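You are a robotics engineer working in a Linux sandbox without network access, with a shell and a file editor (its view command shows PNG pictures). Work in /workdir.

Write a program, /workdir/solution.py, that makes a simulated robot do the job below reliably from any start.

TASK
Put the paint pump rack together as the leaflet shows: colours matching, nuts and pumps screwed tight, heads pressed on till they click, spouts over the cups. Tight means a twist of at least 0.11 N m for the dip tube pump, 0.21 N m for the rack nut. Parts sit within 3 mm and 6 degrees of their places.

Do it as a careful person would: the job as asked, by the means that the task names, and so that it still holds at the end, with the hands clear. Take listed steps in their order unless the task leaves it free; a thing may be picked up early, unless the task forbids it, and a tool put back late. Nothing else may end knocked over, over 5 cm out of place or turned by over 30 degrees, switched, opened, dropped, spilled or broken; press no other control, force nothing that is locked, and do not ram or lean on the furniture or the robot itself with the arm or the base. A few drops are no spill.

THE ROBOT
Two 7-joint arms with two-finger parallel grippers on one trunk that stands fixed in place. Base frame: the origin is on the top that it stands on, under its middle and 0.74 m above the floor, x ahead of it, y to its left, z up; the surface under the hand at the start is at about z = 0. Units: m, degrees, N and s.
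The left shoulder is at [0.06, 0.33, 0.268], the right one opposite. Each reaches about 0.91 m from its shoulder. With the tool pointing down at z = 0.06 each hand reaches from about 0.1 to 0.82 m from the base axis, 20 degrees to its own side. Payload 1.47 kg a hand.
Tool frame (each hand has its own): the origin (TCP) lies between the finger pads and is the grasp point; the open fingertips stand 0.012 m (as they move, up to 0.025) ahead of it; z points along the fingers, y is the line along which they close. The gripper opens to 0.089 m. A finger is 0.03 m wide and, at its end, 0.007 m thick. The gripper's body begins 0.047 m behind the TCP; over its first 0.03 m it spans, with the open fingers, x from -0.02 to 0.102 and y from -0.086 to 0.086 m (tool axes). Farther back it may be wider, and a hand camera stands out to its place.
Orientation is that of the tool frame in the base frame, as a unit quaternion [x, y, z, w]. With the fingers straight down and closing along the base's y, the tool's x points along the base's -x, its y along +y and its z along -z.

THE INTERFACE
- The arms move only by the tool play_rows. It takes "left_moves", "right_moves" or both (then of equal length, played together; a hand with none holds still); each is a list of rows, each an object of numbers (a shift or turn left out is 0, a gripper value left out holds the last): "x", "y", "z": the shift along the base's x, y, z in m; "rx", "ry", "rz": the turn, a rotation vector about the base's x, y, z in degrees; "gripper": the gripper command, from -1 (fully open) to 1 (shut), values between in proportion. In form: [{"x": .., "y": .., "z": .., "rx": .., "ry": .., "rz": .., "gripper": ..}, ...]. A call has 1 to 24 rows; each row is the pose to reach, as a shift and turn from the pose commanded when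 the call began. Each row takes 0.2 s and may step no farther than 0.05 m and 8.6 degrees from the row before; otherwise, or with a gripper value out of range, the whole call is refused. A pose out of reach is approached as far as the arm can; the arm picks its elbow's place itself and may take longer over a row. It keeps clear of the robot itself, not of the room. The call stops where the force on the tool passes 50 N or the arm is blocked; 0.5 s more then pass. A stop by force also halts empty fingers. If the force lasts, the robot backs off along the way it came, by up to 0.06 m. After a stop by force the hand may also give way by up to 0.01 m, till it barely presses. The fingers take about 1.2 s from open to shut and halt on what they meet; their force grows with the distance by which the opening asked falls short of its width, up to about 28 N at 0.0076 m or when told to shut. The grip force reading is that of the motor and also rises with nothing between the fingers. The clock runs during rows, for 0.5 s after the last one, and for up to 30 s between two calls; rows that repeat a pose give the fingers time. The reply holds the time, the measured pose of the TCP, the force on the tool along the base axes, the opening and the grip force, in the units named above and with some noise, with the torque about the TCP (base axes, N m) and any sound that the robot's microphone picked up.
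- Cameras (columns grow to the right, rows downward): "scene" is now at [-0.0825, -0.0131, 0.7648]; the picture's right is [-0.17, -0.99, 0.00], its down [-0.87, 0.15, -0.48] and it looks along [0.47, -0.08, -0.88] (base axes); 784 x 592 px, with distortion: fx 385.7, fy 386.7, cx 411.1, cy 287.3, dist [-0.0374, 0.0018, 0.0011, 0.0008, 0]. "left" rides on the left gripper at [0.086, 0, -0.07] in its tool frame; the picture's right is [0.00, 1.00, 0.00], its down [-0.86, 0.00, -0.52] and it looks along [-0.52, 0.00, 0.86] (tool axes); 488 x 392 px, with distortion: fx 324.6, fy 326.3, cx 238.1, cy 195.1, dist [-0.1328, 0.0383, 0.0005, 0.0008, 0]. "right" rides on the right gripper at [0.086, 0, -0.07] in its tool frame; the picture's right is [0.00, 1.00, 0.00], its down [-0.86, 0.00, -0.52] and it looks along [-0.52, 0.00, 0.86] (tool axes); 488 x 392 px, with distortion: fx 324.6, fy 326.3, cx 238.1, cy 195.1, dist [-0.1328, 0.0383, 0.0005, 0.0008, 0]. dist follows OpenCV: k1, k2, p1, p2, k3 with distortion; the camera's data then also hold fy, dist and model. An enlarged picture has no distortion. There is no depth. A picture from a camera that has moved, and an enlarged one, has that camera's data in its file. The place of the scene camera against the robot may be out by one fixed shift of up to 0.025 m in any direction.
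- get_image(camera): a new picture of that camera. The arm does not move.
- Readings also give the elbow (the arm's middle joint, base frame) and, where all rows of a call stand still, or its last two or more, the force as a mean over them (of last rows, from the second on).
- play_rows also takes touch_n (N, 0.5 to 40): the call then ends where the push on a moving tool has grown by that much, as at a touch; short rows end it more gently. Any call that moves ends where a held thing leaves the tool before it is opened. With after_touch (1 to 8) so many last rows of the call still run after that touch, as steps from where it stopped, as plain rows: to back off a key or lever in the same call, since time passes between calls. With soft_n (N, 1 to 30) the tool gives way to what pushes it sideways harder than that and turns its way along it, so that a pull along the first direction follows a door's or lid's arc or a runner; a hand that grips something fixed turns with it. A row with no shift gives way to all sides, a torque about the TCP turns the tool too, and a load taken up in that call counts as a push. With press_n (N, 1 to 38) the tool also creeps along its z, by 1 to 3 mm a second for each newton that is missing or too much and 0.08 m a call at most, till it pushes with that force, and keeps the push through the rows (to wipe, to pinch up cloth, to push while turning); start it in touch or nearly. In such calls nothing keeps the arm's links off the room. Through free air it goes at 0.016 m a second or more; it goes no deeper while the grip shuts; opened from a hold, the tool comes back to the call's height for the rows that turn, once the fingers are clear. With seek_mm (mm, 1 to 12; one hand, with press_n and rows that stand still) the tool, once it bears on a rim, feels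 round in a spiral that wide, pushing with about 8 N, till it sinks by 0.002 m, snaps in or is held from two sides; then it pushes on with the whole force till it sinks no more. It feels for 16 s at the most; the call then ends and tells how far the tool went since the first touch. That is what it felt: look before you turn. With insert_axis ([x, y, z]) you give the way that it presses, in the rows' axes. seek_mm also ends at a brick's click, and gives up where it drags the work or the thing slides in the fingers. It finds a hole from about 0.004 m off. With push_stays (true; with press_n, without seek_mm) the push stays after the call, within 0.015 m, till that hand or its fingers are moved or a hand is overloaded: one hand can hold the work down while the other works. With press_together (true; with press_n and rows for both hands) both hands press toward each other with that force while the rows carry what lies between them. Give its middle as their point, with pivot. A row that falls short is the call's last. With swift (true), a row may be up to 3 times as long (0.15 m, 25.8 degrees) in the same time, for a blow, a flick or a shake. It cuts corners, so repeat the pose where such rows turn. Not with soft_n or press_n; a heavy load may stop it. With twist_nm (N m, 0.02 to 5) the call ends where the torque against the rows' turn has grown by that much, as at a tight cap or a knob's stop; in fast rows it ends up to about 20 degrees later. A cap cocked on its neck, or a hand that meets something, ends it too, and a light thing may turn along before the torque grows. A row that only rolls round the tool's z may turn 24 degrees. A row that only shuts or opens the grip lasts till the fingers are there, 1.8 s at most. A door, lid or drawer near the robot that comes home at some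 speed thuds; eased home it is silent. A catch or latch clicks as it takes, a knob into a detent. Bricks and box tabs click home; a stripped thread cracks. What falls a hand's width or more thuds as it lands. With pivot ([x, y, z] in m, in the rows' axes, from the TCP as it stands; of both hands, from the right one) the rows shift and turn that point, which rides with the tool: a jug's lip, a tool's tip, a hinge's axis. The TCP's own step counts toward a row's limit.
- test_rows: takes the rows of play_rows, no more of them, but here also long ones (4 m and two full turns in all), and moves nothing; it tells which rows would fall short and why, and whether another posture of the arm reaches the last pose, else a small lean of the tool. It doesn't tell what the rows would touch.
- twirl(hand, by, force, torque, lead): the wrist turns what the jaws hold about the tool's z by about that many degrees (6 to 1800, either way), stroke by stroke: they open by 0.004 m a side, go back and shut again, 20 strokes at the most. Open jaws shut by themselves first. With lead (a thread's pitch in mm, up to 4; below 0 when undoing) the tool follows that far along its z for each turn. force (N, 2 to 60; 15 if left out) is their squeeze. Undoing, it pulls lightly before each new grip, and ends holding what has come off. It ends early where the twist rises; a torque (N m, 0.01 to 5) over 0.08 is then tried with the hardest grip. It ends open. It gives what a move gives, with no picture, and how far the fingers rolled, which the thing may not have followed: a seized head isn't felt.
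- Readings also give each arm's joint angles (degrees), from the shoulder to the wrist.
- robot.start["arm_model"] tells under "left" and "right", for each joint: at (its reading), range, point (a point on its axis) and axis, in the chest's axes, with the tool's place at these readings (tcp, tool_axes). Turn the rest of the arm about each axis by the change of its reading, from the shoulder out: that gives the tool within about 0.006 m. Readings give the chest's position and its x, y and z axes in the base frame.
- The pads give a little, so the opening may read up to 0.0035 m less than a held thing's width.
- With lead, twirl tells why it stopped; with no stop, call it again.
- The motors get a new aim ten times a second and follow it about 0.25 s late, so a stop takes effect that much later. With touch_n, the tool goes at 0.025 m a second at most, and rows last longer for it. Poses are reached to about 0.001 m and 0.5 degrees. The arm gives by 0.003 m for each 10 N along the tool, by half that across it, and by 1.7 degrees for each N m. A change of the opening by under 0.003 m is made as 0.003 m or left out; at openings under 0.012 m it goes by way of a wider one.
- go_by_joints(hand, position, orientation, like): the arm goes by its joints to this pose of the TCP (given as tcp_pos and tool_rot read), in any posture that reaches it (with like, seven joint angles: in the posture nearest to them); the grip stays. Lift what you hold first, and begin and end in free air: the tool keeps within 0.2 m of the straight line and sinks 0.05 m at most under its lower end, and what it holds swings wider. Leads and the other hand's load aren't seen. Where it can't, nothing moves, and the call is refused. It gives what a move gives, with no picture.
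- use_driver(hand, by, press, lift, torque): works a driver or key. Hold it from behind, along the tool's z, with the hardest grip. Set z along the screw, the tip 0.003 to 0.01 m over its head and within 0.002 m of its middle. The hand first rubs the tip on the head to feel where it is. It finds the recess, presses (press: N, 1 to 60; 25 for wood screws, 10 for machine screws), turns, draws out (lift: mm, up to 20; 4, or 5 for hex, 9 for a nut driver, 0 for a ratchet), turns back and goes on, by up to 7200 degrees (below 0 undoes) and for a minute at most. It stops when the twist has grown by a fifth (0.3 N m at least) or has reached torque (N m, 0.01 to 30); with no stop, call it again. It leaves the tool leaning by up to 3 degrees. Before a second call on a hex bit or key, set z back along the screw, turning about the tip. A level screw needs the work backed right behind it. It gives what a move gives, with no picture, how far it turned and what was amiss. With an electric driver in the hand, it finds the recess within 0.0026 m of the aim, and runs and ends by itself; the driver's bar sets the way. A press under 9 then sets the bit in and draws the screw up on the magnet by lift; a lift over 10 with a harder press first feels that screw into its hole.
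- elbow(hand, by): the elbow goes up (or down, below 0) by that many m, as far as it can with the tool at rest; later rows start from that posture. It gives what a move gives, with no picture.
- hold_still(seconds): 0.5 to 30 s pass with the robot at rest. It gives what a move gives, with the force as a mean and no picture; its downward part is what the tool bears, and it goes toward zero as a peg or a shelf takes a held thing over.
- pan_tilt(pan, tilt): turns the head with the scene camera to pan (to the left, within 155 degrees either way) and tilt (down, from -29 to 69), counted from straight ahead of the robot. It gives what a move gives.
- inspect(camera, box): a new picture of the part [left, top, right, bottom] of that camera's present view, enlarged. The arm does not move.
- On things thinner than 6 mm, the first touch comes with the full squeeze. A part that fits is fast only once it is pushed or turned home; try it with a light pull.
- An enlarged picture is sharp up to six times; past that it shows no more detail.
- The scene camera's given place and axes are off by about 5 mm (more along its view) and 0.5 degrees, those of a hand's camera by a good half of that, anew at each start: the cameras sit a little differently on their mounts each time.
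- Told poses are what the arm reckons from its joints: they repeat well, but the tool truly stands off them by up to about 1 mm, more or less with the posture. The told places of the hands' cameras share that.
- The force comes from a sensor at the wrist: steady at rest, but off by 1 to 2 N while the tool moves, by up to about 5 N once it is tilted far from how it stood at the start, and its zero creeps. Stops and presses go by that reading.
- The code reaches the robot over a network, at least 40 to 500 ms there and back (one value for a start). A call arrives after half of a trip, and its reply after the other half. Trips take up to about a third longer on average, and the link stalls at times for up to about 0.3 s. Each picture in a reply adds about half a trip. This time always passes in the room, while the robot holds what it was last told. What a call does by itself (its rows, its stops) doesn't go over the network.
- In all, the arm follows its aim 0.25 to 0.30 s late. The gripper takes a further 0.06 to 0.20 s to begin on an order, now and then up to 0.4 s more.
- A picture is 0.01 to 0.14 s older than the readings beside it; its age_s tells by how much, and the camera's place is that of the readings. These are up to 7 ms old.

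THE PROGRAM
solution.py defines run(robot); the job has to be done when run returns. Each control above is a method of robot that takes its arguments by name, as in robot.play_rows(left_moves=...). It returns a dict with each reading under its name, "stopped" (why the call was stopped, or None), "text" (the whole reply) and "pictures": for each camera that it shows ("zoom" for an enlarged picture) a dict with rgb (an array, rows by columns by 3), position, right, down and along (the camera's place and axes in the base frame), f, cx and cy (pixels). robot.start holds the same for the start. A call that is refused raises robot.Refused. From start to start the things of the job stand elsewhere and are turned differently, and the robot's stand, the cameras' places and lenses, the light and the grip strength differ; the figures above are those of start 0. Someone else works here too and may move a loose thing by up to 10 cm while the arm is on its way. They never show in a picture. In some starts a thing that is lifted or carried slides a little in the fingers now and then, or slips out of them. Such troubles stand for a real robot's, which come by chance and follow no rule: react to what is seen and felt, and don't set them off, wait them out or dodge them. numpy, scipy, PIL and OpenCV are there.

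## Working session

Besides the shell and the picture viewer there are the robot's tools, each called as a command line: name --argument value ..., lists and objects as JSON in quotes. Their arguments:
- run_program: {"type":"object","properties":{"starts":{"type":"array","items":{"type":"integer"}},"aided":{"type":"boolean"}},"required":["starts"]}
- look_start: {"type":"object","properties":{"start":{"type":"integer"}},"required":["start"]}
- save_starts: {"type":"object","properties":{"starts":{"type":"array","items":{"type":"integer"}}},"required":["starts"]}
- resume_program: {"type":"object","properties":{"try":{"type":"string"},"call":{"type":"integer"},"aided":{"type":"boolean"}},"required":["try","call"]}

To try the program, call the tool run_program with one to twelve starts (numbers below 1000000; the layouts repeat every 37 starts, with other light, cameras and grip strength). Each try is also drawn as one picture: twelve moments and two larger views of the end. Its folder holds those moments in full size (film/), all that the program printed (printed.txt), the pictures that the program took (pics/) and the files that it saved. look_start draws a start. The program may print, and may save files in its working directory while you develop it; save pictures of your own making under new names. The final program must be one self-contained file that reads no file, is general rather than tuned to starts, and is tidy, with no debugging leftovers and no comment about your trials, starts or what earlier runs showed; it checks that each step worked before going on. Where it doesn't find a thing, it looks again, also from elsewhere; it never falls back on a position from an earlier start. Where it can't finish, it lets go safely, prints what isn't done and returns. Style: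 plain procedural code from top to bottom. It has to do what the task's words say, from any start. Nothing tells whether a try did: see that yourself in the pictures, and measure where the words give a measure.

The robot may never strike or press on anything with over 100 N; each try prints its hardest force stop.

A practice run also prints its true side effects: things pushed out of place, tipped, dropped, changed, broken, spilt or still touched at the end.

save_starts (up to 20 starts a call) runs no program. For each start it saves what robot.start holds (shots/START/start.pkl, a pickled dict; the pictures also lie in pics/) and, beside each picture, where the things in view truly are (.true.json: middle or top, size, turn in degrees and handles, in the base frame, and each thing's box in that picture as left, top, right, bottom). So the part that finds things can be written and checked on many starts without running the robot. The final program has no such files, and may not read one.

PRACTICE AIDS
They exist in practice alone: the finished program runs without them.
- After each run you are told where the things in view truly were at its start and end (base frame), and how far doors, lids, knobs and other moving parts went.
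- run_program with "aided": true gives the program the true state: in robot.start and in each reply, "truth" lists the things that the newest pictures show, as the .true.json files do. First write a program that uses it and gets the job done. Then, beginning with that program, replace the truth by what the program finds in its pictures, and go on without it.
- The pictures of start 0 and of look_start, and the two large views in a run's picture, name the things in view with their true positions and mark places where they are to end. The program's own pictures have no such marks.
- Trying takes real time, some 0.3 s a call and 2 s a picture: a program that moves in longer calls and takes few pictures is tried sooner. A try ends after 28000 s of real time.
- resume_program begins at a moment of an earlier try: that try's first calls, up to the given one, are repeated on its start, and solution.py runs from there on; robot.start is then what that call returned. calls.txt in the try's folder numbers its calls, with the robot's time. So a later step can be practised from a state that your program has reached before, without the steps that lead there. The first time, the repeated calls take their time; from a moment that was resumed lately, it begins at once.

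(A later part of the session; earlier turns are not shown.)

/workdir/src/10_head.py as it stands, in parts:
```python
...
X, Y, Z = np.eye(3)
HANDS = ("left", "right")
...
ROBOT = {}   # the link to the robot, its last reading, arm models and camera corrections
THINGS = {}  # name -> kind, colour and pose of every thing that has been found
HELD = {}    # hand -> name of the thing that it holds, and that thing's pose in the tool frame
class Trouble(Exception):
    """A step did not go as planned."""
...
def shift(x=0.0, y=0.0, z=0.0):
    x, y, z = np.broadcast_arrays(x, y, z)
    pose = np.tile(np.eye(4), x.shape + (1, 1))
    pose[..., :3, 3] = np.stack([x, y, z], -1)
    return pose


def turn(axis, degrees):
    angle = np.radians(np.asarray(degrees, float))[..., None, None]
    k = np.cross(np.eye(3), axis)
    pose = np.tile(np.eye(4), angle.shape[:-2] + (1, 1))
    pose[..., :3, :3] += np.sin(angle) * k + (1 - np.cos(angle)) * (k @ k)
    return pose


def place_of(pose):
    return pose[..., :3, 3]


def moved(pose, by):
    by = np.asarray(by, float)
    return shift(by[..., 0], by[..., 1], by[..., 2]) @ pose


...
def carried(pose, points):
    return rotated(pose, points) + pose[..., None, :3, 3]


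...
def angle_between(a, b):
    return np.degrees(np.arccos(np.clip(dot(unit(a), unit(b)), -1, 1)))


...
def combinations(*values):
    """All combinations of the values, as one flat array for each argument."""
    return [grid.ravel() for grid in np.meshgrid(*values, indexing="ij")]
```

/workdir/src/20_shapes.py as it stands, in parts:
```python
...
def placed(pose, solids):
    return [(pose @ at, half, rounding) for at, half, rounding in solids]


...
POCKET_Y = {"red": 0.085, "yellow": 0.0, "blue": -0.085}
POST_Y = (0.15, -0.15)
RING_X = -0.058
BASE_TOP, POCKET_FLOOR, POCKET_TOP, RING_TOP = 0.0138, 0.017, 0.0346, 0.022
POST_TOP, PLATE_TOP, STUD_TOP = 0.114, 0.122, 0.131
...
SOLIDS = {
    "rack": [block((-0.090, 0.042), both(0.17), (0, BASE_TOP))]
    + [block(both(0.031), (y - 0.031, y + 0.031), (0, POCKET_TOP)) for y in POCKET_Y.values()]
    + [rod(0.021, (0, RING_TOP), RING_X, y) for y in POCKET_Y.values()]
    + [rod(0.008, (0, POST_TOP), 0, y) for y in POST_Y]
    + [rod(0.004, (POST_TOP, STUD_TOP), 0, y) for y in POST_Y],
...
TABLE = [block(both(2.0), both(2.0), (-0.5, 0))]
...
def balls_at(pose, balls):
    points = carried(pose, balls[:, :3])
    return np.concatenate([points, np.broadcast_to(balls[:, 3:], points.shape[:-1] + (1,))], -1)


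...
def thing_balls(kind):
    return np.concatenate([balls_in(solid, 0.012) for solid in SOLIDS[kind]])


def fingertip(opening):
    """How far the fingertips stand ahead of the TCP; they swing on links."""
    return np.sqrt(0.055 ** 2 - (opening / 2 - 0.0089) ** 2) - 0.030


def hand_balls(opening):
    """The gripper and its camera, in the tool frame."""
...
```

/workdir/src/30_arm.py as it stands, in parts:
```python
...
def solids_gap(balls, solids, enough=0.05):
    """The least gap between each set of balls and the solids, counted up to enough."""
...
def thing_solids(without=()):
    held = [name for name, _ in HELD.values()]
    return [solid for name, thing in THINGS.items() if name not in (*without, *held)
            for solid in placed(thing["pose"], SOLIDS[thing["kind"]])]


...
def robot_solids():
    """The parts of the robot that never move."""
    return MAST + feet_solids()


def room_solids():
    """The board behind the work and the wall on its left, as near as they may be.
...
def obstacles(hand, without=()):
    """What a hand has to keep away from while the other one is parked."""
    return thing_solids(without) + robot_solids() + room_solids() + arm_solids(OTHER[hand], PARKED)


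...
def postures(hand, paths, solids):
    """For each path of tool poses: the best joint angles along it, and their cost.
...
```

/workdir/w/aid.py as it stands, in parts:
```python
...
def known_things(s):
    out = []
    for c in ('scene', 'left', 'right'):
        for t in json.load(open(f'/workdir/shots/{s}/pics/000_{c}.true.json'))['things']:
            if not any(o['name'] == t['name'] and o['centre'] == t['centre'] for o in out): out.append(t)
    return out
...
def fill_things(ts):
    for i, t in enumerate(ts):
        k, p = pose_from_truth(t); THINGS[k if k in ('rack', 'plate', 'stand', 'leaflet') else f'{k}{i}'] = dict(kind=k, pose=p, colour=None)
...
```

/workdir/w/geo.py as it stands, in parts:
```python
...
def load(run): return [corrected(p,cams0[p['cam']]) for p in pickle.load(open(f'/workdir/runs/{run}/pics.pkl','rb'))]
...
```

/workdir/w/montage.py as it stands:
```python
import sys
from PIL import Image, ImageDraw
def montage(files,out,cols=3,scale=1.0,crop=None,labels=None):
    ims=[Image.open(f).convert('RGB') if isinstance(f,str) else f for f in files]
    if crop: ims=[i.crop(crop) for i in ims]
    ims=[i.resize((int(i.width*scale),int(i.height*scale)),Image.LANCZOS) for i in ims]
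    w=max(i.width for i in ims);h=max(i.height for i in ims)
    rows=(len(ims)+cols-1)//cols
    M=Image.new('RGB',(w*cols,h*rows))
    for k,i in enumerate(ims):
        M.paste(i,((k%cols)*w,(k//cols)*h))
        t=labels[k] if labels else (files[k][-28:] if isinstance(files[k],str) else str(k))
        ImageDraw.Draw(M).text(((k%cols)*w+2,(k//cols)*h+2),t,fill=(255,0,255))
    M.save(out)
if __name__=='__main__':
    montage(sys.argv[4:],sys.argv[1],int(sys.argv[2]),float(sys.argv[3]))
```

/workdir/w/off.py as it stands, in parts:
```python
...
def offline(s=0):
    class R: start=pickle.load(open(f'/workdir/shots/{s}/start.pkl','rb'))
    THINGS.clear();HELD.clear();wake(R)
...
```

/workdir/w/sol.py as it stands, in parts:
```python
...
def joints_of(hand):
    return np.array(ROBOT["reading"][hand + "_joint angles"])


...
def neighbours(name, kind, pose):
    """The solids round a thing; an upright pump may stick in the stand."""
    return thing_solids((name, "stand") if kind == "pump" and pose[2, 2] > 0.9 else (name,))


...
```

```bash
cd /workdir && cat src/60_see.py src/70_find.py
```

```text
# ---------------------------------------------------------------- seeing

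# What gives a thing away from above: a circle's height, radius and colour, and where it lies.
SIGNS = {"rack": (POCKET_TOP, 0.03, "yellow", [0]), "bottle": (BOTTLE_HEIGHT, 0.012, None, [0]),
         "plate": (0.008, 0.015, None, [*POCKET_Y.values()]), "nut": (0.019, 0.0148, "dark", [0]),
         "cup": (0.04, 0.0193, None, [0]), "head": (0.025, 0.0147, "own", [0]),
         "pump": (0.021, 0.016, "own", [0]), "stand": (STAND_TOP, 0.009, "wood", STAND_HOLES)}
SYMMETRY = {"bottle": 90, "plate": 180, "stand": 180, "nut": 0, "cup": 0}


def sample(image, pixels):
    flat = pixels.reshape(-1, 2).astype(np.float32)
    table = np.resize(flat, (len(flat) // 1000 + 1, 1000, 2))
    values = cv2.remap(image, table, None, cv2.INTER_LINEAR, borderMode=cv2.BORDER_REPLICATE)
    return values.reshape(-1, *image.shape[2:])[:len(flat)].reshape(
        pixels.shape[:-1] + image.shape[2:])


def ramp(values, low, high):
    return np.clip((values - low) / (high - low), 0, 1)


def colour_share(rgb, tint):
    """How well colours, given as parts of the table's brightness, agree with a tint."""
    r, g, b = np.moveaxis(rgb + 0.05, -1, 0)
    if tint == "red":
        return ramp(r / np.maximum(g, b), 1.35, 1.8)
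    if tint == "blue":
        return ramp(b / np.maximum(r, g), 1.15, 1.5)
    if tint == "yellow":
        return ramp(g / b, 1.5, 2.0) * ramp(r / g, 1.45, 1.3)
    if tint == "wood":
        return ramp(r / b, 1.15, 1.3) * ramp(r / g, 1.5, 1.35)
    return ramp((r + g + b) / 3, 0.85, 0.6)


def edge_field(image, blur):
    """Where edges run: their normals with the angle doubled, so that both signs count alike."""
    image = np.log(cv2.GaussianBlur(image, (0, 0), 0.7) + 0.25)
    dx, dy = (cv2.Sobel(image, -1, i, 1 - i, scale=1 / 8) for i in (1, 0))
    xx, yy, xy = (cv2.transform(a * b, np.ones((1, 3))) for a, b in ((dx, dx), (dy, dy), (dx, dy)))
    field = np.dstack([xx - yy, 2 * xy]) / (xx + yy + 0.001)[..., None]
    return cv2.GaussianBlur(field, (0, 0), blur) * np.float32(np.hypot(1, blur / 1.8))


def cover(view, without=(), extra=None):
    """Notes, for each pixel, the distance beyond which the robot or a known thing hides all."""
    balls = [view["robot"]] + [balls_at(pose_in(view, name), thing_balls(thing["kind"]))
                               for name, thing in THINGS.items() if name not in without]
    balls = np.concatenate(balls + ([] if extra is None else [extra]))
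    local = (balls[:, :3] - place_of(view["pose"])) @ view["pose"][:3, :3]
    depths = length(local)
    ahead = np.flatnonzero((local[:, 2] > 0.45 * depths) & (depths > balls[:, 3] + 0.03))
    balls, depths, along = balls[ahead], depths[ahead], local[ahead, 2]
    pixels = np.round(project(view, balls[:, :3]) / 2).astype(int)
    sizes = (np.maximum(balls[:, 3], 0.0045) * view["f"] / along / 2).astype(int)
    hides = np.full(np.array(view["image"].shape[:2]) // 2 + 1, np.inf, np.float32)
    depths = depths + balls[:, 3] + 0.006
    for i in np.argsort(-depths):
        cv2.circle(hides, pixels[i].tolist(), int(sizes[i]), float(depths[i]), -1)
    view["hides"] = hides


def in_sight(view, points, pixels):
    limit = np.array(view["image"].shape[1::-1]) - 3
    inside = ((pixels > 2) & (pixels < limit)).all(-1)
    column, row = np.moveaxis((np.clip(pixels, 0, limit) / 2 + 0.5).astype(int), -1, 0)
    ray = points - place_of(view["pose"])
    far = length(ray)
    return inside & (far < view["hides"][row, column]) & (ray @ view["pose"][:3, 2] > 0.5 * far)


def agreement(thing, poses, views, slack):
    """How well the pictures bear out each pose of the thing, from 0 to 1, and how many
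    pictures' worth of it they show. Edges may be off by the slack."""
    rows, patches = looks_of(thing["kind"], thing["colour"])
    rows = rows[::3] if slack > 0.001 else rows
    edges, colours = np.zeros((2, 2, len(poses)))
    for view in views:
        eye = place_of(view["pose"])
        ray = place_of(poses) - eye
        corner = np.degrees(np.arctan(np.hypot(*view["image"].shape[:2]) / 2 / view["f"]))
        margin = np.degrees(length(rows[:, :3]).max() / length(ray))
        near = np.flatnonzero(angle_between(ray, view["pose"][:3, 2]) < corner + margin)
        if not len(near):
            continue
        local = np.einsum("nij,ni->nj", poses[near, :3, :3], -ray[near])
        points, normals, shows = outline(rows, local)
        points, normals = carried(poses[near], points), rotated(poses[near], normals)
        pixels = project(view, points)
        shows &= in_sight(view, points, pixels)
        if not shows.any():
            continue
        u, v = unit(project(view, points[shows] + 0.001 * np.cross(
            normals[shows], unit(points[shows] - eye))) - pixels[shows]).T
        blur = np.hypot(0.5, slack * view["f"] / np.median(length(ray[near])))
        field = sample(edge_field(view["image"], blur), pixels[shows])
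        values = np.zeros(shows.shape)
        values[shows] = np.clip(field[:, 0] * (v * v - u * u) - field[:, 1] * 2 * u * v, -1, 1)
        edges[:, near] += values.sum(1), shows.sum(1)
        for tint, points, normal in patches:
            shows = dot(unit(local[:, None] - points), normal) > 0.2 * normal.any() - 1e-6
            points = carried(poses[near], points)
            pixels = project(view, points)
            shows &= in_sight(view, points - 0.012 * unit(points - eye), pixels)
            values = colour_share(sample(view["image"], pixels), tint)
            colours[:, near] += (values * shows).sum(1), shows.sum(1)
    scores = edges[0] / (edges[1] + 0.1 * len(rows))
    if patches:
        scores *= 0.2 + 0.8 * ramp(colours[0] / (colours[1] + 0.5), 0, 0.8)
    return scores, edges[1] / (0.6 * len(rows))


def spots_of(thing, views, area, height, count):
    """The likeliest places of a thing's sign within the area, from the pictures laid flat."""
    _, radius, tint, _ = SIGNS[thing["kind"]]
    tint = thing["colour"] if tint == "own" else tint
    cell = 0.0015
    xs, ys = (np.arange(low, high, 4 * cell) for low, high in area)
    points = np.stack(combinations(xs, ys, height), -1).reshape(len(xs), len(ys), 3)
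    size = (4 * len(ys), 4 * len(xs))
    sums = np.zeros((*size[::-1], 4), np.float32)
    for view in views:
        pixels = project(view, points)
        shows = cv2.resize(np.float32(in_sight(view, points, pixels)), size)
        if shows.any():
            dense = cell * view["f"] / (place_of(view["pose"])[2] - height)
            image = cv2.GaussianBlur(view["image"], (0, 0), 0.3 * max(dense, 1))
            flat = cv2.remap(image, cv2.resize(np.float32(pixels), size), None, cv2.INTER_LINEAR)
            share = colour_share(flat, tint) if tint else 0 * shows
            sums += np.dstack([edge_field(flat, 0.7), share, shows > 0]) * shows[..., None]
    means = sums[..., :3] / (sums[..., 3:] + 0.3)
    down, across = np.mgrid[-28:29, -28:29] * cell
    out, doubled = np.hypot(down, across), 2 * np.arctan2(down, across)
    band = np.exp(-((out - radius) / cell) ** 2)
    disc, surround = out < max(radius, 0.014), np.abs(out - 0.034) < 0.006
    kernels = (band * np.cos(doubled) / band.sum(), band * np.sin(doubled) / band.sum(),
               disc / disc.sum() - (tint == "dark") * surround / surround.sum())
    scores = sum(cv2.filter2D(means[..., i], -1, kernels[i]) for i in range(3))
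    peaks = np.argwhere((scores == cv2.dilate(scores, np.ones((11, 11)))) & (scores > 0.08))
    peaks = peaks[np.argsort(-scores[tuple(peaks.T)])[:count]]
    return np.c_[(peaks - 1.5) * cell + (xs[0], ys[0]), np.zeros(len(peaks))]


def stances(kind, height):
    """The poses that a thing may have about the place of its sign."""
    if kind != "pump":
        step = {"rack": 3, "plate": 1.5, "stand": 3}.get(kind, 6)
        yaw, y = combinations(np.arange(0, SYMMETRY.get(kind, 360) + 0.1, step), SIGNS[kind][3])
        return turn(Z, yaw) @ shift(y=y)
    lying = height < 0.03
    steepest = np.degrees(np.arccos(min(height / (TUBE_LENGTH + 0.01), 1)))
    tilts = (82, 90) if lying else steepest + np.array([0, 8, 16, 26])
    x, y, yaw, tilt = combinations(*[(-0.004, 0, 0.004)] * 2, range(0, 360, 6 if lying else 12),
                                   tilts)
    return shift(x, y, height) @ turn(Z, yaw) @ turn(Y, tilt) @ shift(z=-0.01)


def find_edges(view, points, normals, tints, reach):
    """How far along its normal each point's edge lies, how strong it is, and a pixel's size."""
    pixel = np.median(length(points - place_of(view["pose"]))) / view["f"]
    count = int(2 * reach / pixel) + 5
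    steps = np.arange(-count, count + 1) * pixel / 2
    profiles = sample(view["image"],
                      project(view, points[:, None] + steps[:, None] * normals[:, None]))
    change = (profiles[:, :-3] - profiles[:, 3:]) / (profiles.mean(1, keepdims=True) + 0.25)
    strength = np.where(tints.any(1)[:, None], dot(change, tints[:, None]),
                        length(change))
    steps = (steps[:-3] + steps[3:]) / 2
    nearness = np.exp(-0.5 * (steps / max(reach, pixel)) ** 2)
    best = (strength * nearness)[:, 1:-1].argmax(1) + 1
    before, peak, after = (strength[np.arange(len(points)), best + i] for i in (-1, 0, 1))
    between = np.clip((before - after) / np.minimum(2 * (before + after) - 4 * peak, -1e-6), -1, 1)
    return steps[best] + between * pixel / 2, peak, pixel


def fit(thing, pose, views, doubt, reach=0.004, frame=None, calibrate=False):
    """Lays the thing's outline on the pictures' edges. The doubt gives the pose's spread, as
    three shifts and three turns in the frame, by default the thing's place with base axes.
    Returns the pose and the spread that is left in its place. May also correct the cameras."""
    rows, _ = looks_of(thing["kind"], thing["colour"])
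    frame = shift(*place_of(pose)) if frame is None else frame
    cameras = list(ROBOT["mounts"]) if calibrate else []
    spreads = np.concatenate(
        [doubt[:3], np.radians(doubt[3:])]
        + [[0.02 if camera == "scene" else 0.004] * 3 + [0.006] * 3 for camera in cameras]
        + [[0.0012 if view["camera"] == "scene" else 0.0004] * 3 for view in views]) + 1e-7
    total = np.zeros(len(spreads))
    first = 6 + 6 * len(cameras)
    for reach in np.geomspace(reach, 0.0006, 7):
        matrix, pull = np.diag(spreads ** -2.0), -total / spreads ** 2
        for i, view in enumerate(views):
            own = slice(first + 3 * i, first + 3 * i + 3)
            lens = dict(view, pose=moved(view["pose"], total[own]))
            eye = place_of(lens["pose"])
            points, normals, shows = outline(rows, (eye - place_of(pose)) @ pose[:3, :3])
            points, normals = carried(pose, points), rotated(pose, normals)
            shows &= in_sight(lens, points, project(lens, points))
            if shows.sum() < 6:
                continue
            points, normals = points[shows], normals[shows]
            offsets, strength, pixel = find_edges(lens, points, normals, rows[shows, 15:18], reach)
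            slopes = np.zeros((len(points), len(spreads)))
            slopes[:, :3] = normals @ frame[:3, :3]
            slopes[:, 3:6] = np.cross(points - place_of(frame), normals) @ frame[:3, :3]
            slopes[:, own] = -normals
            if calibrate:
                j = 6 + 6 * cameras.index(view["camera"])
                slopes[:, j:j + 3] = -normals @ lens["pose"][:3, :3]
                slopes[:, j + 3:j + 6] = -np.cross(points - eye, normals) @ lens["pose"][:3, :3]
            noise = np.hypot(0.4 * pixel, 0.0003)
            weights = ramp(strength, 0.03, 0.12) / noise ** 2
            weights /= (1 + (offsets / max(reach / 2, 1.5 * noise)) ** 2) ** 2
            matrix += slopes.T @ (slopes * weights[:, None])
            pull += slopes.T @ (weights * offsets)
        step = np.linalg.solve(matrix, pull)
        total += step
        pose = frame @ twisted(np.eye(4), step[:3], step[3:6]) @ np.linalg.inv(frame) @ pose
        for camera, (by, spin) in zip(cameras, step[6:first].reshape(-1, 2, 3)):
            remount(camera, ROBOT["mounts"][camera] @ twisted(np.eye(4), by, spin), views)
    return pose, np.sqrt(np.linalg.eigvalsh(np.linalg.inv(matrix)[:3, :3])[-1])


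def remount(camera, correction, views):
    ROBOT["mounts"][camera] = correction
    for view in views:
        if view["camera"] == camera:
            view["pose"] = view["told"] @ correction


def fit_resting(thing, pose, views, reach=0.004):
    """Fits a thing that is at rest; only a pump may lie aslant."""
    if thing["kind"] == "pump":
        collar = shift(*place_of(pose @ shift(z=0.01)))
        height = 0.004 if place_of(collar)[2] < 0.03 else 0.01
        return fit(thing, pose, views, (0.01, 0.01, height, 8, 8, 8), reach, collar)[0]
    return fit(thing, pose, views, (0.01, 0.01, 0, 0, 0, 8), reach)[0]


def candidates(thing, views, area, height=None):
    """Poses at which the thing may rest within the area, with their scores, the best first."""
    kind = thing["kind"]
    if kind == "leaflet":
        x, y, yaw = combinations(np.arange(0.06, 0.3, 0.01), np.arange(-0.2, 0.2, 0.01),
                                 range(-12, 13, 3))
        groups = [moved(shift(x, y) @ turn(Z, yaw), place_of(THINGS["rack"]["pose"]))]
        slack = 0.005
    else:
        height = height or SIGNS[kind][0]
        count = 6 if kind in ("pump", "head", "rack") else 16
        groups = [moved(stances(kind, height), spot)
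                  for spot in spots_of(thing, views, area, height, count)]
        slack = 0.002
    if not groups:
        return []
    scores = agreement(thing, np.concatenate(groups), views, slack)[0].reshape(len(groups), -1)
    poses = np.array([fit_resting(thing, groups[i][scores[i].argmax()], views, 2.5 * slack)
                      for i in np.argsort(-scores.max(1))[:5]])
    scores, _ = agreement(thing, poses, views, 0.0006)
    return [(scores[i], poses[i]) for i in np.argsort(-scores)]
# ---------------------------------------------------------------- finding things

SURE = 0.3  # the least agreement at which a thing counts as seen
WANTED = {"leaflet": ("leaflet", None), "stand": ("stand", None),
          **{f"{colour} bottle": ("bottle", colour) for colour in COLOURS},
          "plate": ("plate", None),
          **{f"{colour} head": ("head", colour) for colour in COLOURS},
          **{f"{colour} pump": ("pump", colour) for colour in COLOURS},
          **{f"nut {i}": ("nut", None) for i in (1, 2)},
          **{f"cup {i}": ("cup", None) for i in (1, 2, 3)}}


def around(point, reach):
    return [(middle - reach, middle + reach) for middle in point[:2]]


def table_area():
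    y = place_of(THINGS["rack"]["pose"])[1]
    return (-0.03, 0.75), (y - 0.7, y + 0.7)


def neighbours(name, kind, pose):
    """The solids round a thing; an upright pump may stick in the stand."""
    return thing_solids((name, "stand") if kind == "pump" and pose[2, 2] > 0.9 else (name,))


def search(name, thing, views, area):
    """Notes where the pictures show the thing within the area, and tells whether they do."""
    kind = thing["kind"]
    for view in views:
        cover(view, (name,))
    for height in (None, 0.12, 0.105, 0.09, 0.07, 0.045) if kind == "pump" else (None,):
        for score, pose in candidates(thing, views, area, height):
            gap = solids_gap(balls_at(pose, thing_balls(kind)), neighbours(name, kind, pose))
            if score > SURE and (gap > -0.006 or kind == "leaflet"):
                THINGS[name] = dict(thing, pose=pose, score=score)
                return True
    return False


def calibrate(views):
    """Corrects the cameras' places till all of them agree on the rack."""
    rough = THINGS["rack"]["pose"]
    close = [view for view in views if view["camera"] in HANDS]
    if not search("rack", THINGS["rack"], close, around(place_of(rough), 0.07)):
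        raise Trouble("the hands' cameras do not see the rack")
    rack, told = THINGS["rack"], camera_pose(ROBOT["link"].start["pictures"]["scene"])
    error = (place_of(rack["pose"]) - place_of(rough)) @ told[:3, :3]
    remount("scene", shift(*error), views)
    for reach in (0.008, 0.003):
        for view in views:
            cover(view)
        rack["pose"], _ = fit(rack, rack["pose"], views, (0.01, 0.01, 0, 0, 0, 3), reach,
                              calibrate=True)


def search_table(views):
    """Looks for all that is still missing, and tells what has not been found."""
    for name, (kind, colour) in WANTED.items():
        if name not in THINGS:
            search(name, {"kind": kind, "colour": colour}, views, table_area())
    return [name for name in WANTED if name not in THINGS]
```

```bash
cd /workdir && cat w/aid.py w/p1.py w/t1.py w/off.py w/build.py w/ed.py
```

```text
# ---- development overlay
import pickle, time, sys, json
np.set_printoptions(precision=4, suppress=True, linewidth=160)
KINDS = {"pump rack base": "rack", "square bottle": "bottle", "drip cup": "cup", "neck plate": "plate", "dip tube pump": "pump",
         "pump head": "head", "rack nut": "nut", "drying stand": "stand", "leaflet": "leaflet"}
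KEPT = []
T0 = time.time()
def keep(view, tag=''):
    v = {k: x for k, x in view.items() if not k.startswith('_')}; v['tag'] = tag; KEPT.append(v); return view
def save(name='pics.pkl'): pickle.dump(KEPT, open(name, 'wb'))
def extra(r):
    skip=('time','left_tcp','left_tool','left_force','left_torque','left_width','left_gripper','left_joint','left_elbow','left_mean','chest','head pan','left joints allow','truth')
    skip=skip+tuple(s.replace('left','right') for s in skip)
    return ' | '.join(l for l in r['text'].split('\n') if not l.startswith(skip)).replace('; the commanded pose now lies on the row\'s line, as far along as the tool got','')
def show(tag, h):
    r = ROBOT['reading']
    print(tag,'t',r['time'],'p',r[h+'_tcp_pos'],'F',r[h+'_force'],'T',r[h+'_torque'],'w',r[h+'_width'],'g',r[h+'_gripper_force'],'|',extra(r))
def truth_pose(t):
    k = KINDS[t['name']]; c = np.array(t['centre'])
    return k, c, t['yaw'], t['tilt']
def known_things(s):
    out = []
    for c in ('scene', 'left', 'right'):
        for t in json.load(open(f'/workdir/shots/{s}/pics/000_{c}.true.json'))['things']:
            if not any(o['name'] == t['name'] and o['centre'] == t['centre'] for o in out): out.append(t)
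    return out
def pose_from_truth(t):
    k = KINDS[t['name']]; c = np.array(t['centre']); yaw = t['yaw']; foot = t['foot_top_z'][0]
    if k == 'rack': return k, shift(c[0], c[1], 0) @ turn(Z, yaw + 90) @ shift(0.024)
    if k in ('plate', 'stand'): return k, shift(c[0], c[1], foot) @ turn(Z, yaw + 90)
    if k == 'head': return k, shift(c[0], c[1], foot) @ turn(Z, yaw - 90) @ shift(-0.023)
    if k == 'leaflet': return k, shift(c[0], c[1], 0) @ turn(Z, yaw + 90) @ shift(-0.0965)
    if k == 'pump': return k, shift(*c) @ turn(Z, yaw) @ turn(Y, -t['tilt']) @ shift(z=0.07 - 0.048)
    return k, shift(c[0], c[1], foot) @ turn(Z, yaw)
def fill_things(ts):
    for i, t in enumerate(ts):
        k, p = pose_from_truth(t); THINGS[k if k in ('rack', 'plate', 'stand', 'leaflet') else f'{k}{i}'] = dict(kind=k, pose=p, colour=None)
_as_view = as_view
def as_view(camera, picture):
    v = _as_view(camera, picture); v['rgb'] = picture['rgb']; return v
def keep(view, tag=''):
    v = {k: x for k, x in view.items() if k not in ('image', 'hides')}; v['tag'] = tag; KEPT.append(v); return view
def revive(v):
    v = dict(v); image = v['rgb'] / ROBOT['white'][v['camera']]
    v['image'] = np.float32(image / np.percentile(image.mean(2), 60))
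    if 'held' not in v:
        v['held'] = {}; v['robot'] = np.concatenate([v['robot']] + [balls_in(solid, 0.03) for solid in MAST[:-1] + feet_solids()])
    return v
def overlay(view, items, scale=1.0, gamma=1.0):
    I = cv2.resize(view['rgb'], None, fx=scale, fy=scale, interpolation=cv2.INTER_CUBIC)
    for thing, pose in items:
        rows, _ = looks_of(thing['kind'], thing['colour'])
        p, n, sh = outline(rows, (place_of(view['pose']) - place_of(pose)) @ pose[:3, :3]); p = carried(pose, p); uv = project(view, p)
        vis = in_sight(view, p, uv) if 'hides' in view else sh
        for u, ok in zip((uv[sh] + .5) * scale - .5, vis[sh]):
            if np.abs(u).max() < 5000: cv2.circle(I, (int(u[0] * 8), int(u[1] * 8)), 6, (0, 255, 0) if ok else (255, 0, 255), -1, cv2.LINE_AA, 3)
    return I
def run(robot):
    wake(robot)
    TR={}
    def note(r):
        for t in r['truth']: TR[(t['name'],tuple(t['centre']))]=t
    global command
    _c=command
    def command(name,**kw):
        r=_c(name,**kw)
        if 'truth' in r: note(r)
        return r
    for h in HANDS: park(h)
    v=keep(picture('scene'),'scene')
    t=[t for t in TR.values() if t['name']=='pump rack base'][0]; fill_things([t])
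    rack=THINGS['rack']['pose']; c=place_of(rack)
    keep(close_up('scene',c+0.04*Z,0.45),'tile')
    for dy in(-0.38,0.38): keep(close_up('scene',np.array([0.33,c[1]+dy,0.03]),0.65),'tile')
    for h in HANDS:
        m=-MIRROR[h]
        try:
            for az,tilt in((180,40),(m*90,35),(m*30,10)):
                aim_camera(c+0.03*Z,(turn(Z,az)@turn(Y,tilt))[:3,2],0.33,[h]); keep(picture(h),'rack')
            for x,dy in((0.15,0.15),(0.47,0.15),(0.47,0.45),(0.15,0.45)):
                aim_camera(np.array([x,c[1]+m*dy,0]),Z,0.43,[h]); keep(picture(h),'spot')
        except Trouble as e: print(h,e)
    save(); pickle.dump((list(TR.values()),robot.start),open('truth.pkl','wb')); print(len(TR),round(time.time()-T0))
from off import *
def check(d,show=False):
    TR,V=survey_data(d);t=time.time()
    assert search('rack',dict(kind='rack',colour=None),V[:1],((0.1,0.7),(-0.55,0.55)))
    calibrate(V[1:])
    for v in V: v['pose']=v['told']@ROBOT['mounts'][v['camera']]
    t1=time.time()-t
    miss=search_table(V[1:])
    out=[]
    for n,th in THINGS.items():
        p=th['pose'];k=th['kind']
        ts=[pose_from_truth(t)[1] for t in TR if KINDS[t['name']]==k]
        mid=lambda q:(q@shift(z=-0.0215 if k=='pump' else 0))[:3,3]
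        e=min([np.linalg.norm(mid(p)-mid(q)) for q in ts]+[1])*1e3
        out.append(f"{n[0]+n.split()[-1][:4]} {th['score']:.2f}/{e:.0f}" if e<999 else f"{n[:4]} {th['score']:.2f}")
    return d[-8:],round(t1),round(time.time()-t),'MISS',miss,' '.join(out),{c:(place_of(m)*1e3).round(1).tolist() for c,m in ROBOT['mounts'].items()},(V,dict(THINGS),dict(ROBOT['mounts']),TR)
if __name__=='__main__':
    from multiprocessing import Pool
    ds=sorted(glob.glob('/workdir/runs/01[45]_*'))
    if len(sys.argv)>1: ds=[d for d in ds if d.split('start')[1] in sys.argv[1:]]
    for d,r in zip(ds,Pool(2).imap(check,ds)):
        print(*r[:-1]);V,T,M,TR=r[-1];pickle.dump(([ {k:x for k,x in v.items() if k not in('image','hides')} for v in V],T,M),open(d+'/found.pkl','wb'))
import sys,pickle,os; sys.path.insert(0,'/workdir/w')
exec(open('/workdir/w/sol.py').read()); exec(open('/workdir/w/aid.py').read())
from PIL import Image
from montage import montage
def offline(s=0):
    class R: start=pickle.load(open(f'/workdir/shots/{s}/start.pkl','rb'))
    THINGS.clear();HELD.clear();wake(R)
import glob
def survey_data(d):
    TR,start=pickle.load(open(d+'/truth.pkl','rb'))
    class R: pass
    R.start=start;THINGS.clear();HELD.clear();wake(R)
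    return TR,[revive(v) for v in pickle.load(open(d+'/pics.pkl','rb'))]
def sheet(ims,cols,scale=1,labels=None): montage([Image.fromarray(i) for i in ims],'/workdir/w/m.png',cols,scale,labels=labels)
def found(d):
    TR,_=survey_data(d);V,T,M=pickle.load(open(d+'/found.pkl','rb'));THINGS.update(T);ROBOT['mounts'].update(M)
    return TR,[revive(v) for v in V]
def crops(V,P,items,size=.09,px=150,limit=8):
    out=[]
    for v in V:
        uv=project(v,np.array([P]))[0];H,W=v['rgb'].shape[:2]
        if not(0<uv[0]<W and 0<uv[1]<H) or (P-place_of(v['pose']))@v['pose'][:3,2]<0: continue
        s=px/(size*v['f']/np.linalg.norm(P-place_of(v['pose'])));I=overlay(v,items,s)
        out.append(cv2.getRectSubPix(I,(px,px),tuple(map(float,(uv+.5)*s-.5))))
    return (out+[np.zeros((px,px,3),np.uint8)]*limit)[:limit]
import glob,sys
parts=[open(f).read().strip('\n') for f in sorted(glob.glob('/workdir/src/*.py'))]
text='\n\n\n'.join(parts)+'\n'
open('/workdir/w/sol.py','w').write(text)
for f in sys.argv[1:]: text+='\n\n'+open(f).read()
open('/workdir/solution.py','w').write(text)
print(len(text.split('\n')),'lines')
def sub(f,old,new):
    s=open('/workdir/src/'+f).read(); assert old in s,(f,old); open('/workdir/src/'+f,'w').write(s.replace(old,new))
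def between(f,a,b,new):
    s=open('/workdir/src/'+f).read(); i=s.index(a); j=s.index(b,i+1) if b else len(s); open('/workdir/src/'+f,'w').write(s[:i]+new+s[j:])
```

View /workdir/start0/pics/000_scene.png

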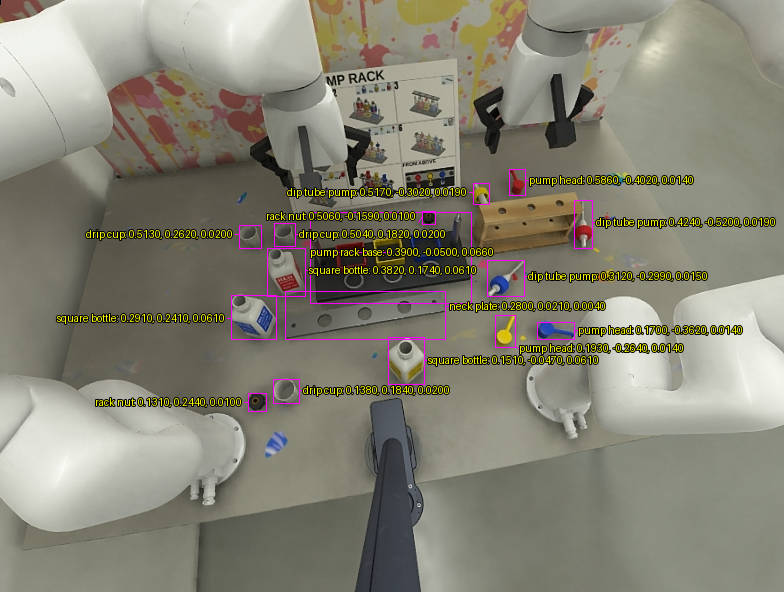

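```bash
cd /workdir && ls runs/013_start0 runs/006_start0 && cat runs/013_start0/calls.txt | head -30 && python3 -c "
import json
for t in json.load(open('shots/0/pics/000_scene.true.json'))['things']: print(t)
" && ls shots | tr '\n' ' '
```

```text
runs/006_start0:
calls.txt
film
film.png
pics
pics.pkl
printed.txt
solution.py

runs/013_start0:
calls.txt
film
film.png
pics
printed.txt
solution.py
1 2.6 s go_by_joints
2 5.0 s go_by_joints
3 7.6 s go_by_joints
4 7.8 s get_image
5 8.2 s get_image
6 10.7 s go_by_joints
7 11.0 s get_image
8 11.4 s get_image
9 11.8 s get_image
10 14.1 s go_by_joints
11 14.4 s get_image
12 14.8 s get_image
13 16.9 s go_by_joints
14 17.1 s get_image
15 17.5 s get_image
16 21.0 s go_by_joints
17 21.3 s get_image
18 21.7 s get_image
19 23.1 s go_by_joints
20 23.4 s get_image
21 23.8 s get_image
22 26.3 s go_by_joints
23 26.5 s get_image
24 27.0 s get_image
25 29.9 s go_by_joints
26 30.1 s get_image
27 30.6 s get_image
28 34.3 s go_by_joints
29 34.5 s get_image
30 34.9 s get_image
{'name': 'pump rack base', 'centre': [0.39, -0.05, 0.066], 'size': [0.34, 0.132, 0.131], 'yaw': -90.0, 'tilt': 0, 'foot_top_z': [0.0, 0.131], 'box': [310, 212, 471, 303]}
{'name': 'square bottle', 'centre': [0.382, 0.174, 0.061], 'size': [0.052, 0.052, 0.122], 'yaw': -170.0, 'tilt': 0, 'foot_top_z': [0.0, 0.122], 'box': [267, 248, 305, 296]}
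{'name': 'drip cup', 'centre': [0.138, 0.184, 0.02], 'size': [0.04, 0.039, 0.04], 'yaw': 9.0, 'tilt': 0, 'foot_top_z': [0.0, 0.04], 'box': [273, 379, 299, 403]}
{'name': 'square bottle', 'centre': [0.151, -0.047, 0.061], 'size': [0.052, 0.052, 0.122], 'yaw': -59.0, 'tilt': 0, 'foot_top_z': [0.0, 0.122], 'box': [388, 337, 424, 384]}
{'name': 'drip cup', 'centre': [0.504, 0.182, 0.02], 'size': [0.04, 0.039, 0.04], 'yaw': 179.0, 'tilt': 0, 'foot_top_z': [0.0, 0.04], 'box': [274, 223, 295, 246]}
{'name': 'square bottle', 'centre': [0.291, 0.241, 0.061], 'size': [0.052, 0.052, 0.122], 'yaw': 158.0, 'tilt': 0, 'foot_top_z': [0.0, 0.122], 'box': [231, 295, 276, 339]}
{'name': 'drip cup', 'centre': [0.513, 0.262, 0.02], 'size': [0.04, 0.039, 0.04], 'yaw': -99.0, 'tilt': 0, 'foot_top_z': [0.0, 0.04], 'box': [239, 225, 261, 248]}
{'name': 'neck plate', 'centre': [0.28, 0.021, 0.004], 'size': [0.336, 0.047, 0.008], 'yaw': -89.0, 'tilt': 0, 'foot_top_z': [0.0, 0.008], 'box': [285, 291, 445, 339]}
{'name': 'dip tube pump', 'centre': [0.424, -0.52, 0.019], 'size': [0.038, 0.038, 0.14], 'yaw': -20.0, 'tilt': 90, 'foot_top_z': [0.0, 0.038], 'box': [574, 200, 592, 248]}
{'name': 'pump head', 'centre': [0.586, -0.402, 0.014], 'size': [0.03, 0.076, 0.027], 'yaw': 90.0, 'tilt': 0, 'foot_top_z': [0.0, 0.027], 'box': [509, 169, 525, 195]}
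{'name': 'dip tube pump', 'centre': [0.517, -0.302, 0.019], 'size': [0.038, 0.038, 0.14], 'yaw': -168.0, 'tilt': 90, 'foot_top_z': [0.0, 0.038], 'box': [473, 183, 489, 204]}
{'name': 'pump head', 'centre': [0.193, -0.264, 0.014], 'size': [0.03, 0.076, 0.027], 'yaw': 53.0, 'tilt': 0, 'foot_top_z': [0.0, 0.027], 'box': [495, 315, 515, 347]}
{'name': 'dip tube pump', 'centre': [0.312, -0.299, 0.015], 'size': [0.038, 0.038, 0.14], 'yaw': -53.0, 'tilt': 80, 'foot_top_z': [-0.016, 0.046], 'box': [487, 260, 524, 296]}
{'name': 'pump head', 'centre': [0.17, -0.362, 0.014], 'size': [0.03, 0.076, 0.027], 'yaw': -21.0, 'tilt': 0, 'foot_top_z': [0.0, 0.027], 'box': [537, 322, 574, 339]}
{'name': 'rack nut', 'centre': [0.131, 0.244, 0.01], 'size': [0.031, 0.031, 0.02], 'yaw': 92.0, 'tilt': 0, 'foot_top_z': [0.0, 0.02], 'box': [248, 393, 266, 411]}
{'name': 'rack nut', 'centre': [0.506, -0.159, 0.01], 'size': [0.031, 0.031, 0.02], 'yaw': 161.0, 'tilt': 0, 'foot_top_z': [0.0, 0.02], 'box': [422, 211, 435, 224]}
0 1 10 11 12 13 14 15 16 17 18 19 2 20 21 22 23 24 25 26 27 28 29 3 30 31 32 33 34 35 36 4 5 6 7 8 9 
```

```bash
cd /workdir && cat > src/80_plan.py <<'EOF'
# ---------------------------------------------------------------- planning grips

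# The width that the fingers meet, the height of that place, and how far beyond it their tips go.
GRIPS = {"bottle": (0.052, 0.082, (0.014, 0.008)), "plate": (0.047, 0.004, (0.0025,)),
         "nut": (0.030, 0.013, (0.009, 0.004, 0.0)), "pump": (0.038, 0.011, (0.008, 0.004)),
         "cup": (0.038, 0.034, (0.011, 0.005)), "head": (0.029, 0.018, (0.012, 0.006))}
SEAT_LEAN = {"nut": 0, "head": 0}  # parts that are turned or pressed need an upright tool
SLACK = 0.012                      # how much wider than a thing the fingers open
LIFTS = np.outer([0.14, 0.09, 0.055, 0.03, 0], Z)


@functools.cache
def grips_of(kind):
    """Poses of the tool in the thing's frame, by how much they lean, and what they cost."""
    width, height, reaches = GRIPS[kind]
    lean, reach, roll, y = combinations(
        range(-90, 46, 15) if kind == "pump" else (0, -12, 12, -24, 24, -36, 36), reaches,
        (0, 180, 35, -35, 145, -145) if kind == "head" else 0,
        np.linspace(-0.06, 0.06, 7) if kind == "plate" else 0)
    poses = (shift(y=y, z=height) @ turn(Z, roll) @ turn(Y, 180 + lean)
             @ shift(z=reach - fingertip(width)))
    costs = (np.abs(lean) / 30 + (reaches[0] - reach) * 150 + np.abs(y) * 30
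             + np.abs(np.sin(np.radians(roll))))
    return poses, np.abs(lean), costs


def likenesses(kind):
    """The turns that leave a thing as it is."""
    return turn(Z, np.arange(0, 360, {"bottle": 90, "plate": 180, "head": 360}.get(kind, 15)))


def ways_out(name):
    """Steps in which the thing can be lifted without touching others, the plainest first."""
    kind, pose = THINGS[name]["kind"], THINGS[name]["pose"]
    ways = [LIFTS]
    if kind == "pump":
        ways += [np.outer([1, 1, 1, 0.03 / draw, 0], draw * pose[:3, 2])
                 + np.outer([0.14, 0.06, 0.006, 0.004, 0], Z) for draw in (0.04, 0.07, 0.1)]
    balls, solids = thing_balls(kind), neighbours(name, kind, pose) + robot_solids()
    for way in ways:
        steps = np.linspace(way[:-1], way[1:], 7).reshape(-1, 3)
        gaps = solids_gap(balls_at(moved(pose, steps), balls), solids)
        if gaps.min() > min(0, gaps[-1]) - 0.002:
            yield way


def finger_costs(name, poses, tools, lifts):
    """How tight it is for the open gripper on its way to each of the tool poses; these are
    given for each pose of the thing."""
    kind = THINGS[name]["kind"]
    width = GRIPS[kind][0]
    balls = hand_balls(width + SLACK)
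    floor = carried(tools, hand_balls(width)[:, :3])[..., 2].min(-1)
    costs = np.where((floor > 0.0015) & (tools[..., 2, 2] < 0.1), 0.0, np.inf)
    for pose, own, cost in zip(poses, tools, costs):
        rows = np.isfinite(cost)
        if rows.any():
            swept = balls_at(moved(own[rows, None], lifts), balls)
            gaps = solids_gap(swept, thing_solids((name,)) + robot_solids() + room_solids(), 0.02)
            itself = solids_gap(swept[:, 2:], placed(pose, SOLIDS[kind]), 0.002)
            free = (gaps.min(1) > 0.002) & (itself.min(1) > 0)
            free &= solids_gap(swept[:, -1], TABLE) > 0.001
            cost[rows] = np.where(free, 4 * (1 - gaps.min(1) / 0.02) ** 2, np.inf)
    return costs + 6 * np.abs(tools[..., 2, 1])


def best_reach(hand, tools, costs, lifts):
    """The cheapest of these tool poses for the arm: its cost, its number and the posture above."""
    order = np.argsort(costs)[:24]
    order = order[np.isfinite(costs[order])]
    if not len(order):
        return np.inf, None, None
    joints, strain = postures(hand, moved(tools[order, None], lifts), obstacles(hand))
    total = costs[order] + strain + np.abs(joints[:, 0, 6] - joints_of(hand)[6]) / 600
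    return total.min(), order[total.argmin()], joints[total.argmin(), 0]


def plan_pick(name, goals, lean_limit=90):
    """How to pick the thing up so that the same hand can put it at one of the goals."""
    kind, pose = THINGS[name]["kind"], THINGS[name]["pose"]
    grips, leans, likings = grips_of(kind)
    grips, likings = grips[leans <= lean_limit], likings[leans <= lean_limit]
    grips = (likenesses(kind)[:, None] @ grips).reshape(-1, 4, 4)
    puts = goals[:, None] @ grips
    put_costs = finger_costs(name, goals, puts, LIFTS).reshape(-1, len(likings))
    puts = puts.reshape(-1, len(likings), 4, 4)
    picks = (pose @ grips).reshape(-1, len(likings), 4, 4)
    for lifts in ways_out(name):
        costs = finger_costs(name, [pose], (pose @ grips)[None], lifts).reshape(-1, len(likings))
        least = likings + costs.min(0) + put_costs.min(0)
        best = {"cost": np.inf}
        for i in np.argsort(least):
            if least[i] >= best["cost"] - 0.7:
                break
            for hand in HANDS:
                cost, j, joints = best_reach(hand, picks[:, i], costs[:, i], lifts)
                cost += likings[i]
                if cost + put_costs[:, i].min() < best["cost"]:
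                    cost += best_reach(hand, puts[:, i], put_costs[:, i], LIFTS)[0]
                    if cost < best["cost"]:
                        best = {"cost": cost, "hand": hand, "joints": joints, "lifts": lifts,
                                "grip": np.linalg.inv(pose) @ picks[j, i]}
        if np.isfinite(best["cost"]):
            return best
    return None


def plan_put(hand, goals):
    """Where the held thing is to go, of the goals and their likenesses, and the posture above."""
    name, hold = HELD[hand]
    poses = goals[:, None] @ likenesses(THINGS[name]["kind"])
    tools = poses @ np.linalg.inv(hold)
    costs = finger_costs(name, goals, tools, LIFTS).ravel()
    cost, best, joints = best_reach(hand, tools.reshape(-1, 4, 4), costs, LIFTS)
    if np.isinf(cost):
        raise Trouble(f"the {name} cannot be put there as it is held")
    return poses.reshape(-1, 4, 4)[best], joints


def free_places(name):
    """Poses on the bare table near the rack at which the thing would lie clear of all else."""
    kind, middle = THINGS[name]["kind"], place_of(THINGS["rack"]["pose"])[1]
    x, y, yaw = combinations(np.arange(0.18, 0.55, 0.025), middle + np.arange(-0.45, 0.46, 0.025),
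                             range(0, 360, 45) if kind in ("pump", "head", "plate") else 0)
    poses = shift(x, y) @ turn(Z, yaw)
    if kind == "pump":
        poses = poses @ shift(z=0.019) @ turn(Y, 90)
    gaps = solids_gap(balls_at(poses, thing_balls(kind)), thing_solids() + robot_solids(), 0.07)
    costs = np.hypot(x - 0.35, y - 0.7 * middle) * 4 - gaps * 60
    order = np.argsort(costs)[:12]
    return poses[order[gaps[order] > 0.015]]
EOF
python3 w/build.py && cat > w/t5.py <<'EOF'
from off import *
SEATS=[('bottle',shift(0,y,POCKET_FLOOR)) for y in POCKET_Y.values()]+[('plate',shift(z=POST_TOP))]+[('nut',shift(0,y,0.127)) for y in POST_Y]+[('pump',shift(0,y,0.131)) for y in POCKET_Y.values()]+[('cup',shift(RING_X,y,BASE_TOP)) for y in POCKET_Y.values()]+[('head',shift(0,y,0.165)@turn(Z,180)) for y in POCKET_Y.values()]
def sim(s):
    offline(s);fill_things(known_things(s));ROBOT['surveyed']=True;out=[];t=time.time()
    if 'rack' not in THINGS: return s,'norack'
    done=set()
    for k,seat in SEATS:
        ns=[n for n,th in THINGS.items() if th['kind']==k and n not in done]
        if not ns: continue
        n=ns[0];goal=THINGS['rack']['pose']@seat
        p=plan_pick(n,goal[None],SEAT_LEAN.get(k,90));tag=''
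        if p is None:
            fp=free_places(n);p=plan_pick(n,fp) if len(fp) else None;tag='R'
            if p is None: tag='X(%d ways, %s)'%(len(list(ways_out(n))),place_of(THINGS[n]['pose']).round(2))
        if p: tag+='%s%.0f/%.0f%s'%(p['hand'][0],p['cost'],angle_between(p['grip'][:3,2],-Z),'' if p['lifts'] is LIFTS else 'A')
        out.append(k[0:2]+':'+tag);THINGS[n]['pose']=goal;done.add(n)
    return s,round(time.time()-t),' '.join(out)
if __name__=='__main__':
    from multiprocessing import Pool
    for r in Pool(2).imap(sim,[int(a) for a in sys.argv[1:]] or range(37)): print(*r,flush=True)
EOF
cd w && export OMP_NUM_THREADS=1 OPENBLAS_NUM_THREADS=1 && time python3 t5.py 0 1 2 3
```

```text
1266 lines
0 9 bo:l0/0 bo:r0/0 bo:r0/0 pl:X(1 ways, [0.28 0.02 0.  ]) nu:r5/0 nu:r2/0 pu:r6/75 pu:r9/60 pu:l4/30 cu:r2/24 cu:l2/24 cu:l2/24 he:r1/0 he:l1/0 he:l4/0
1 12 bo:l0/0 bo:l1/12 bo:r0/0 pl:X(0 ways, [ 0.31 -0.06  0.  ]) nu:Rr4/24 nu:r3/0 pu:r10/90 pu:r6/75 pu:l6/75 cu:r2/24 cu:l2/24 cu:r2/24 he:r1/0 he:l1/0 he:r1/0
2 6 bo:l0/0 bo:l0/0 pl:X(0 ways, [0.16 0.01 0.  ]) nu:l1/0 nu:l1/0 pu:r7/90 pu:l10/75 pu:l6/75 cu:r2/24 cu:r2/24 he:l4/0 he:l4/0 he:r3/0
3 7 bo:r0/0 bo:l0/0 bo:l0/0 pl:X(1 ways, [0.23 0.04 0.  ]) nu:r2/0 nu:l1/0 pu:r4/45 pu:r1/0 pu:l6/60 cu:r2/24 cu:l2/24 he:l1/0 he:Rr2/24 he:l1/0
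real	0m19.409s
user	0m31.285s
sys	0m0.587s
```

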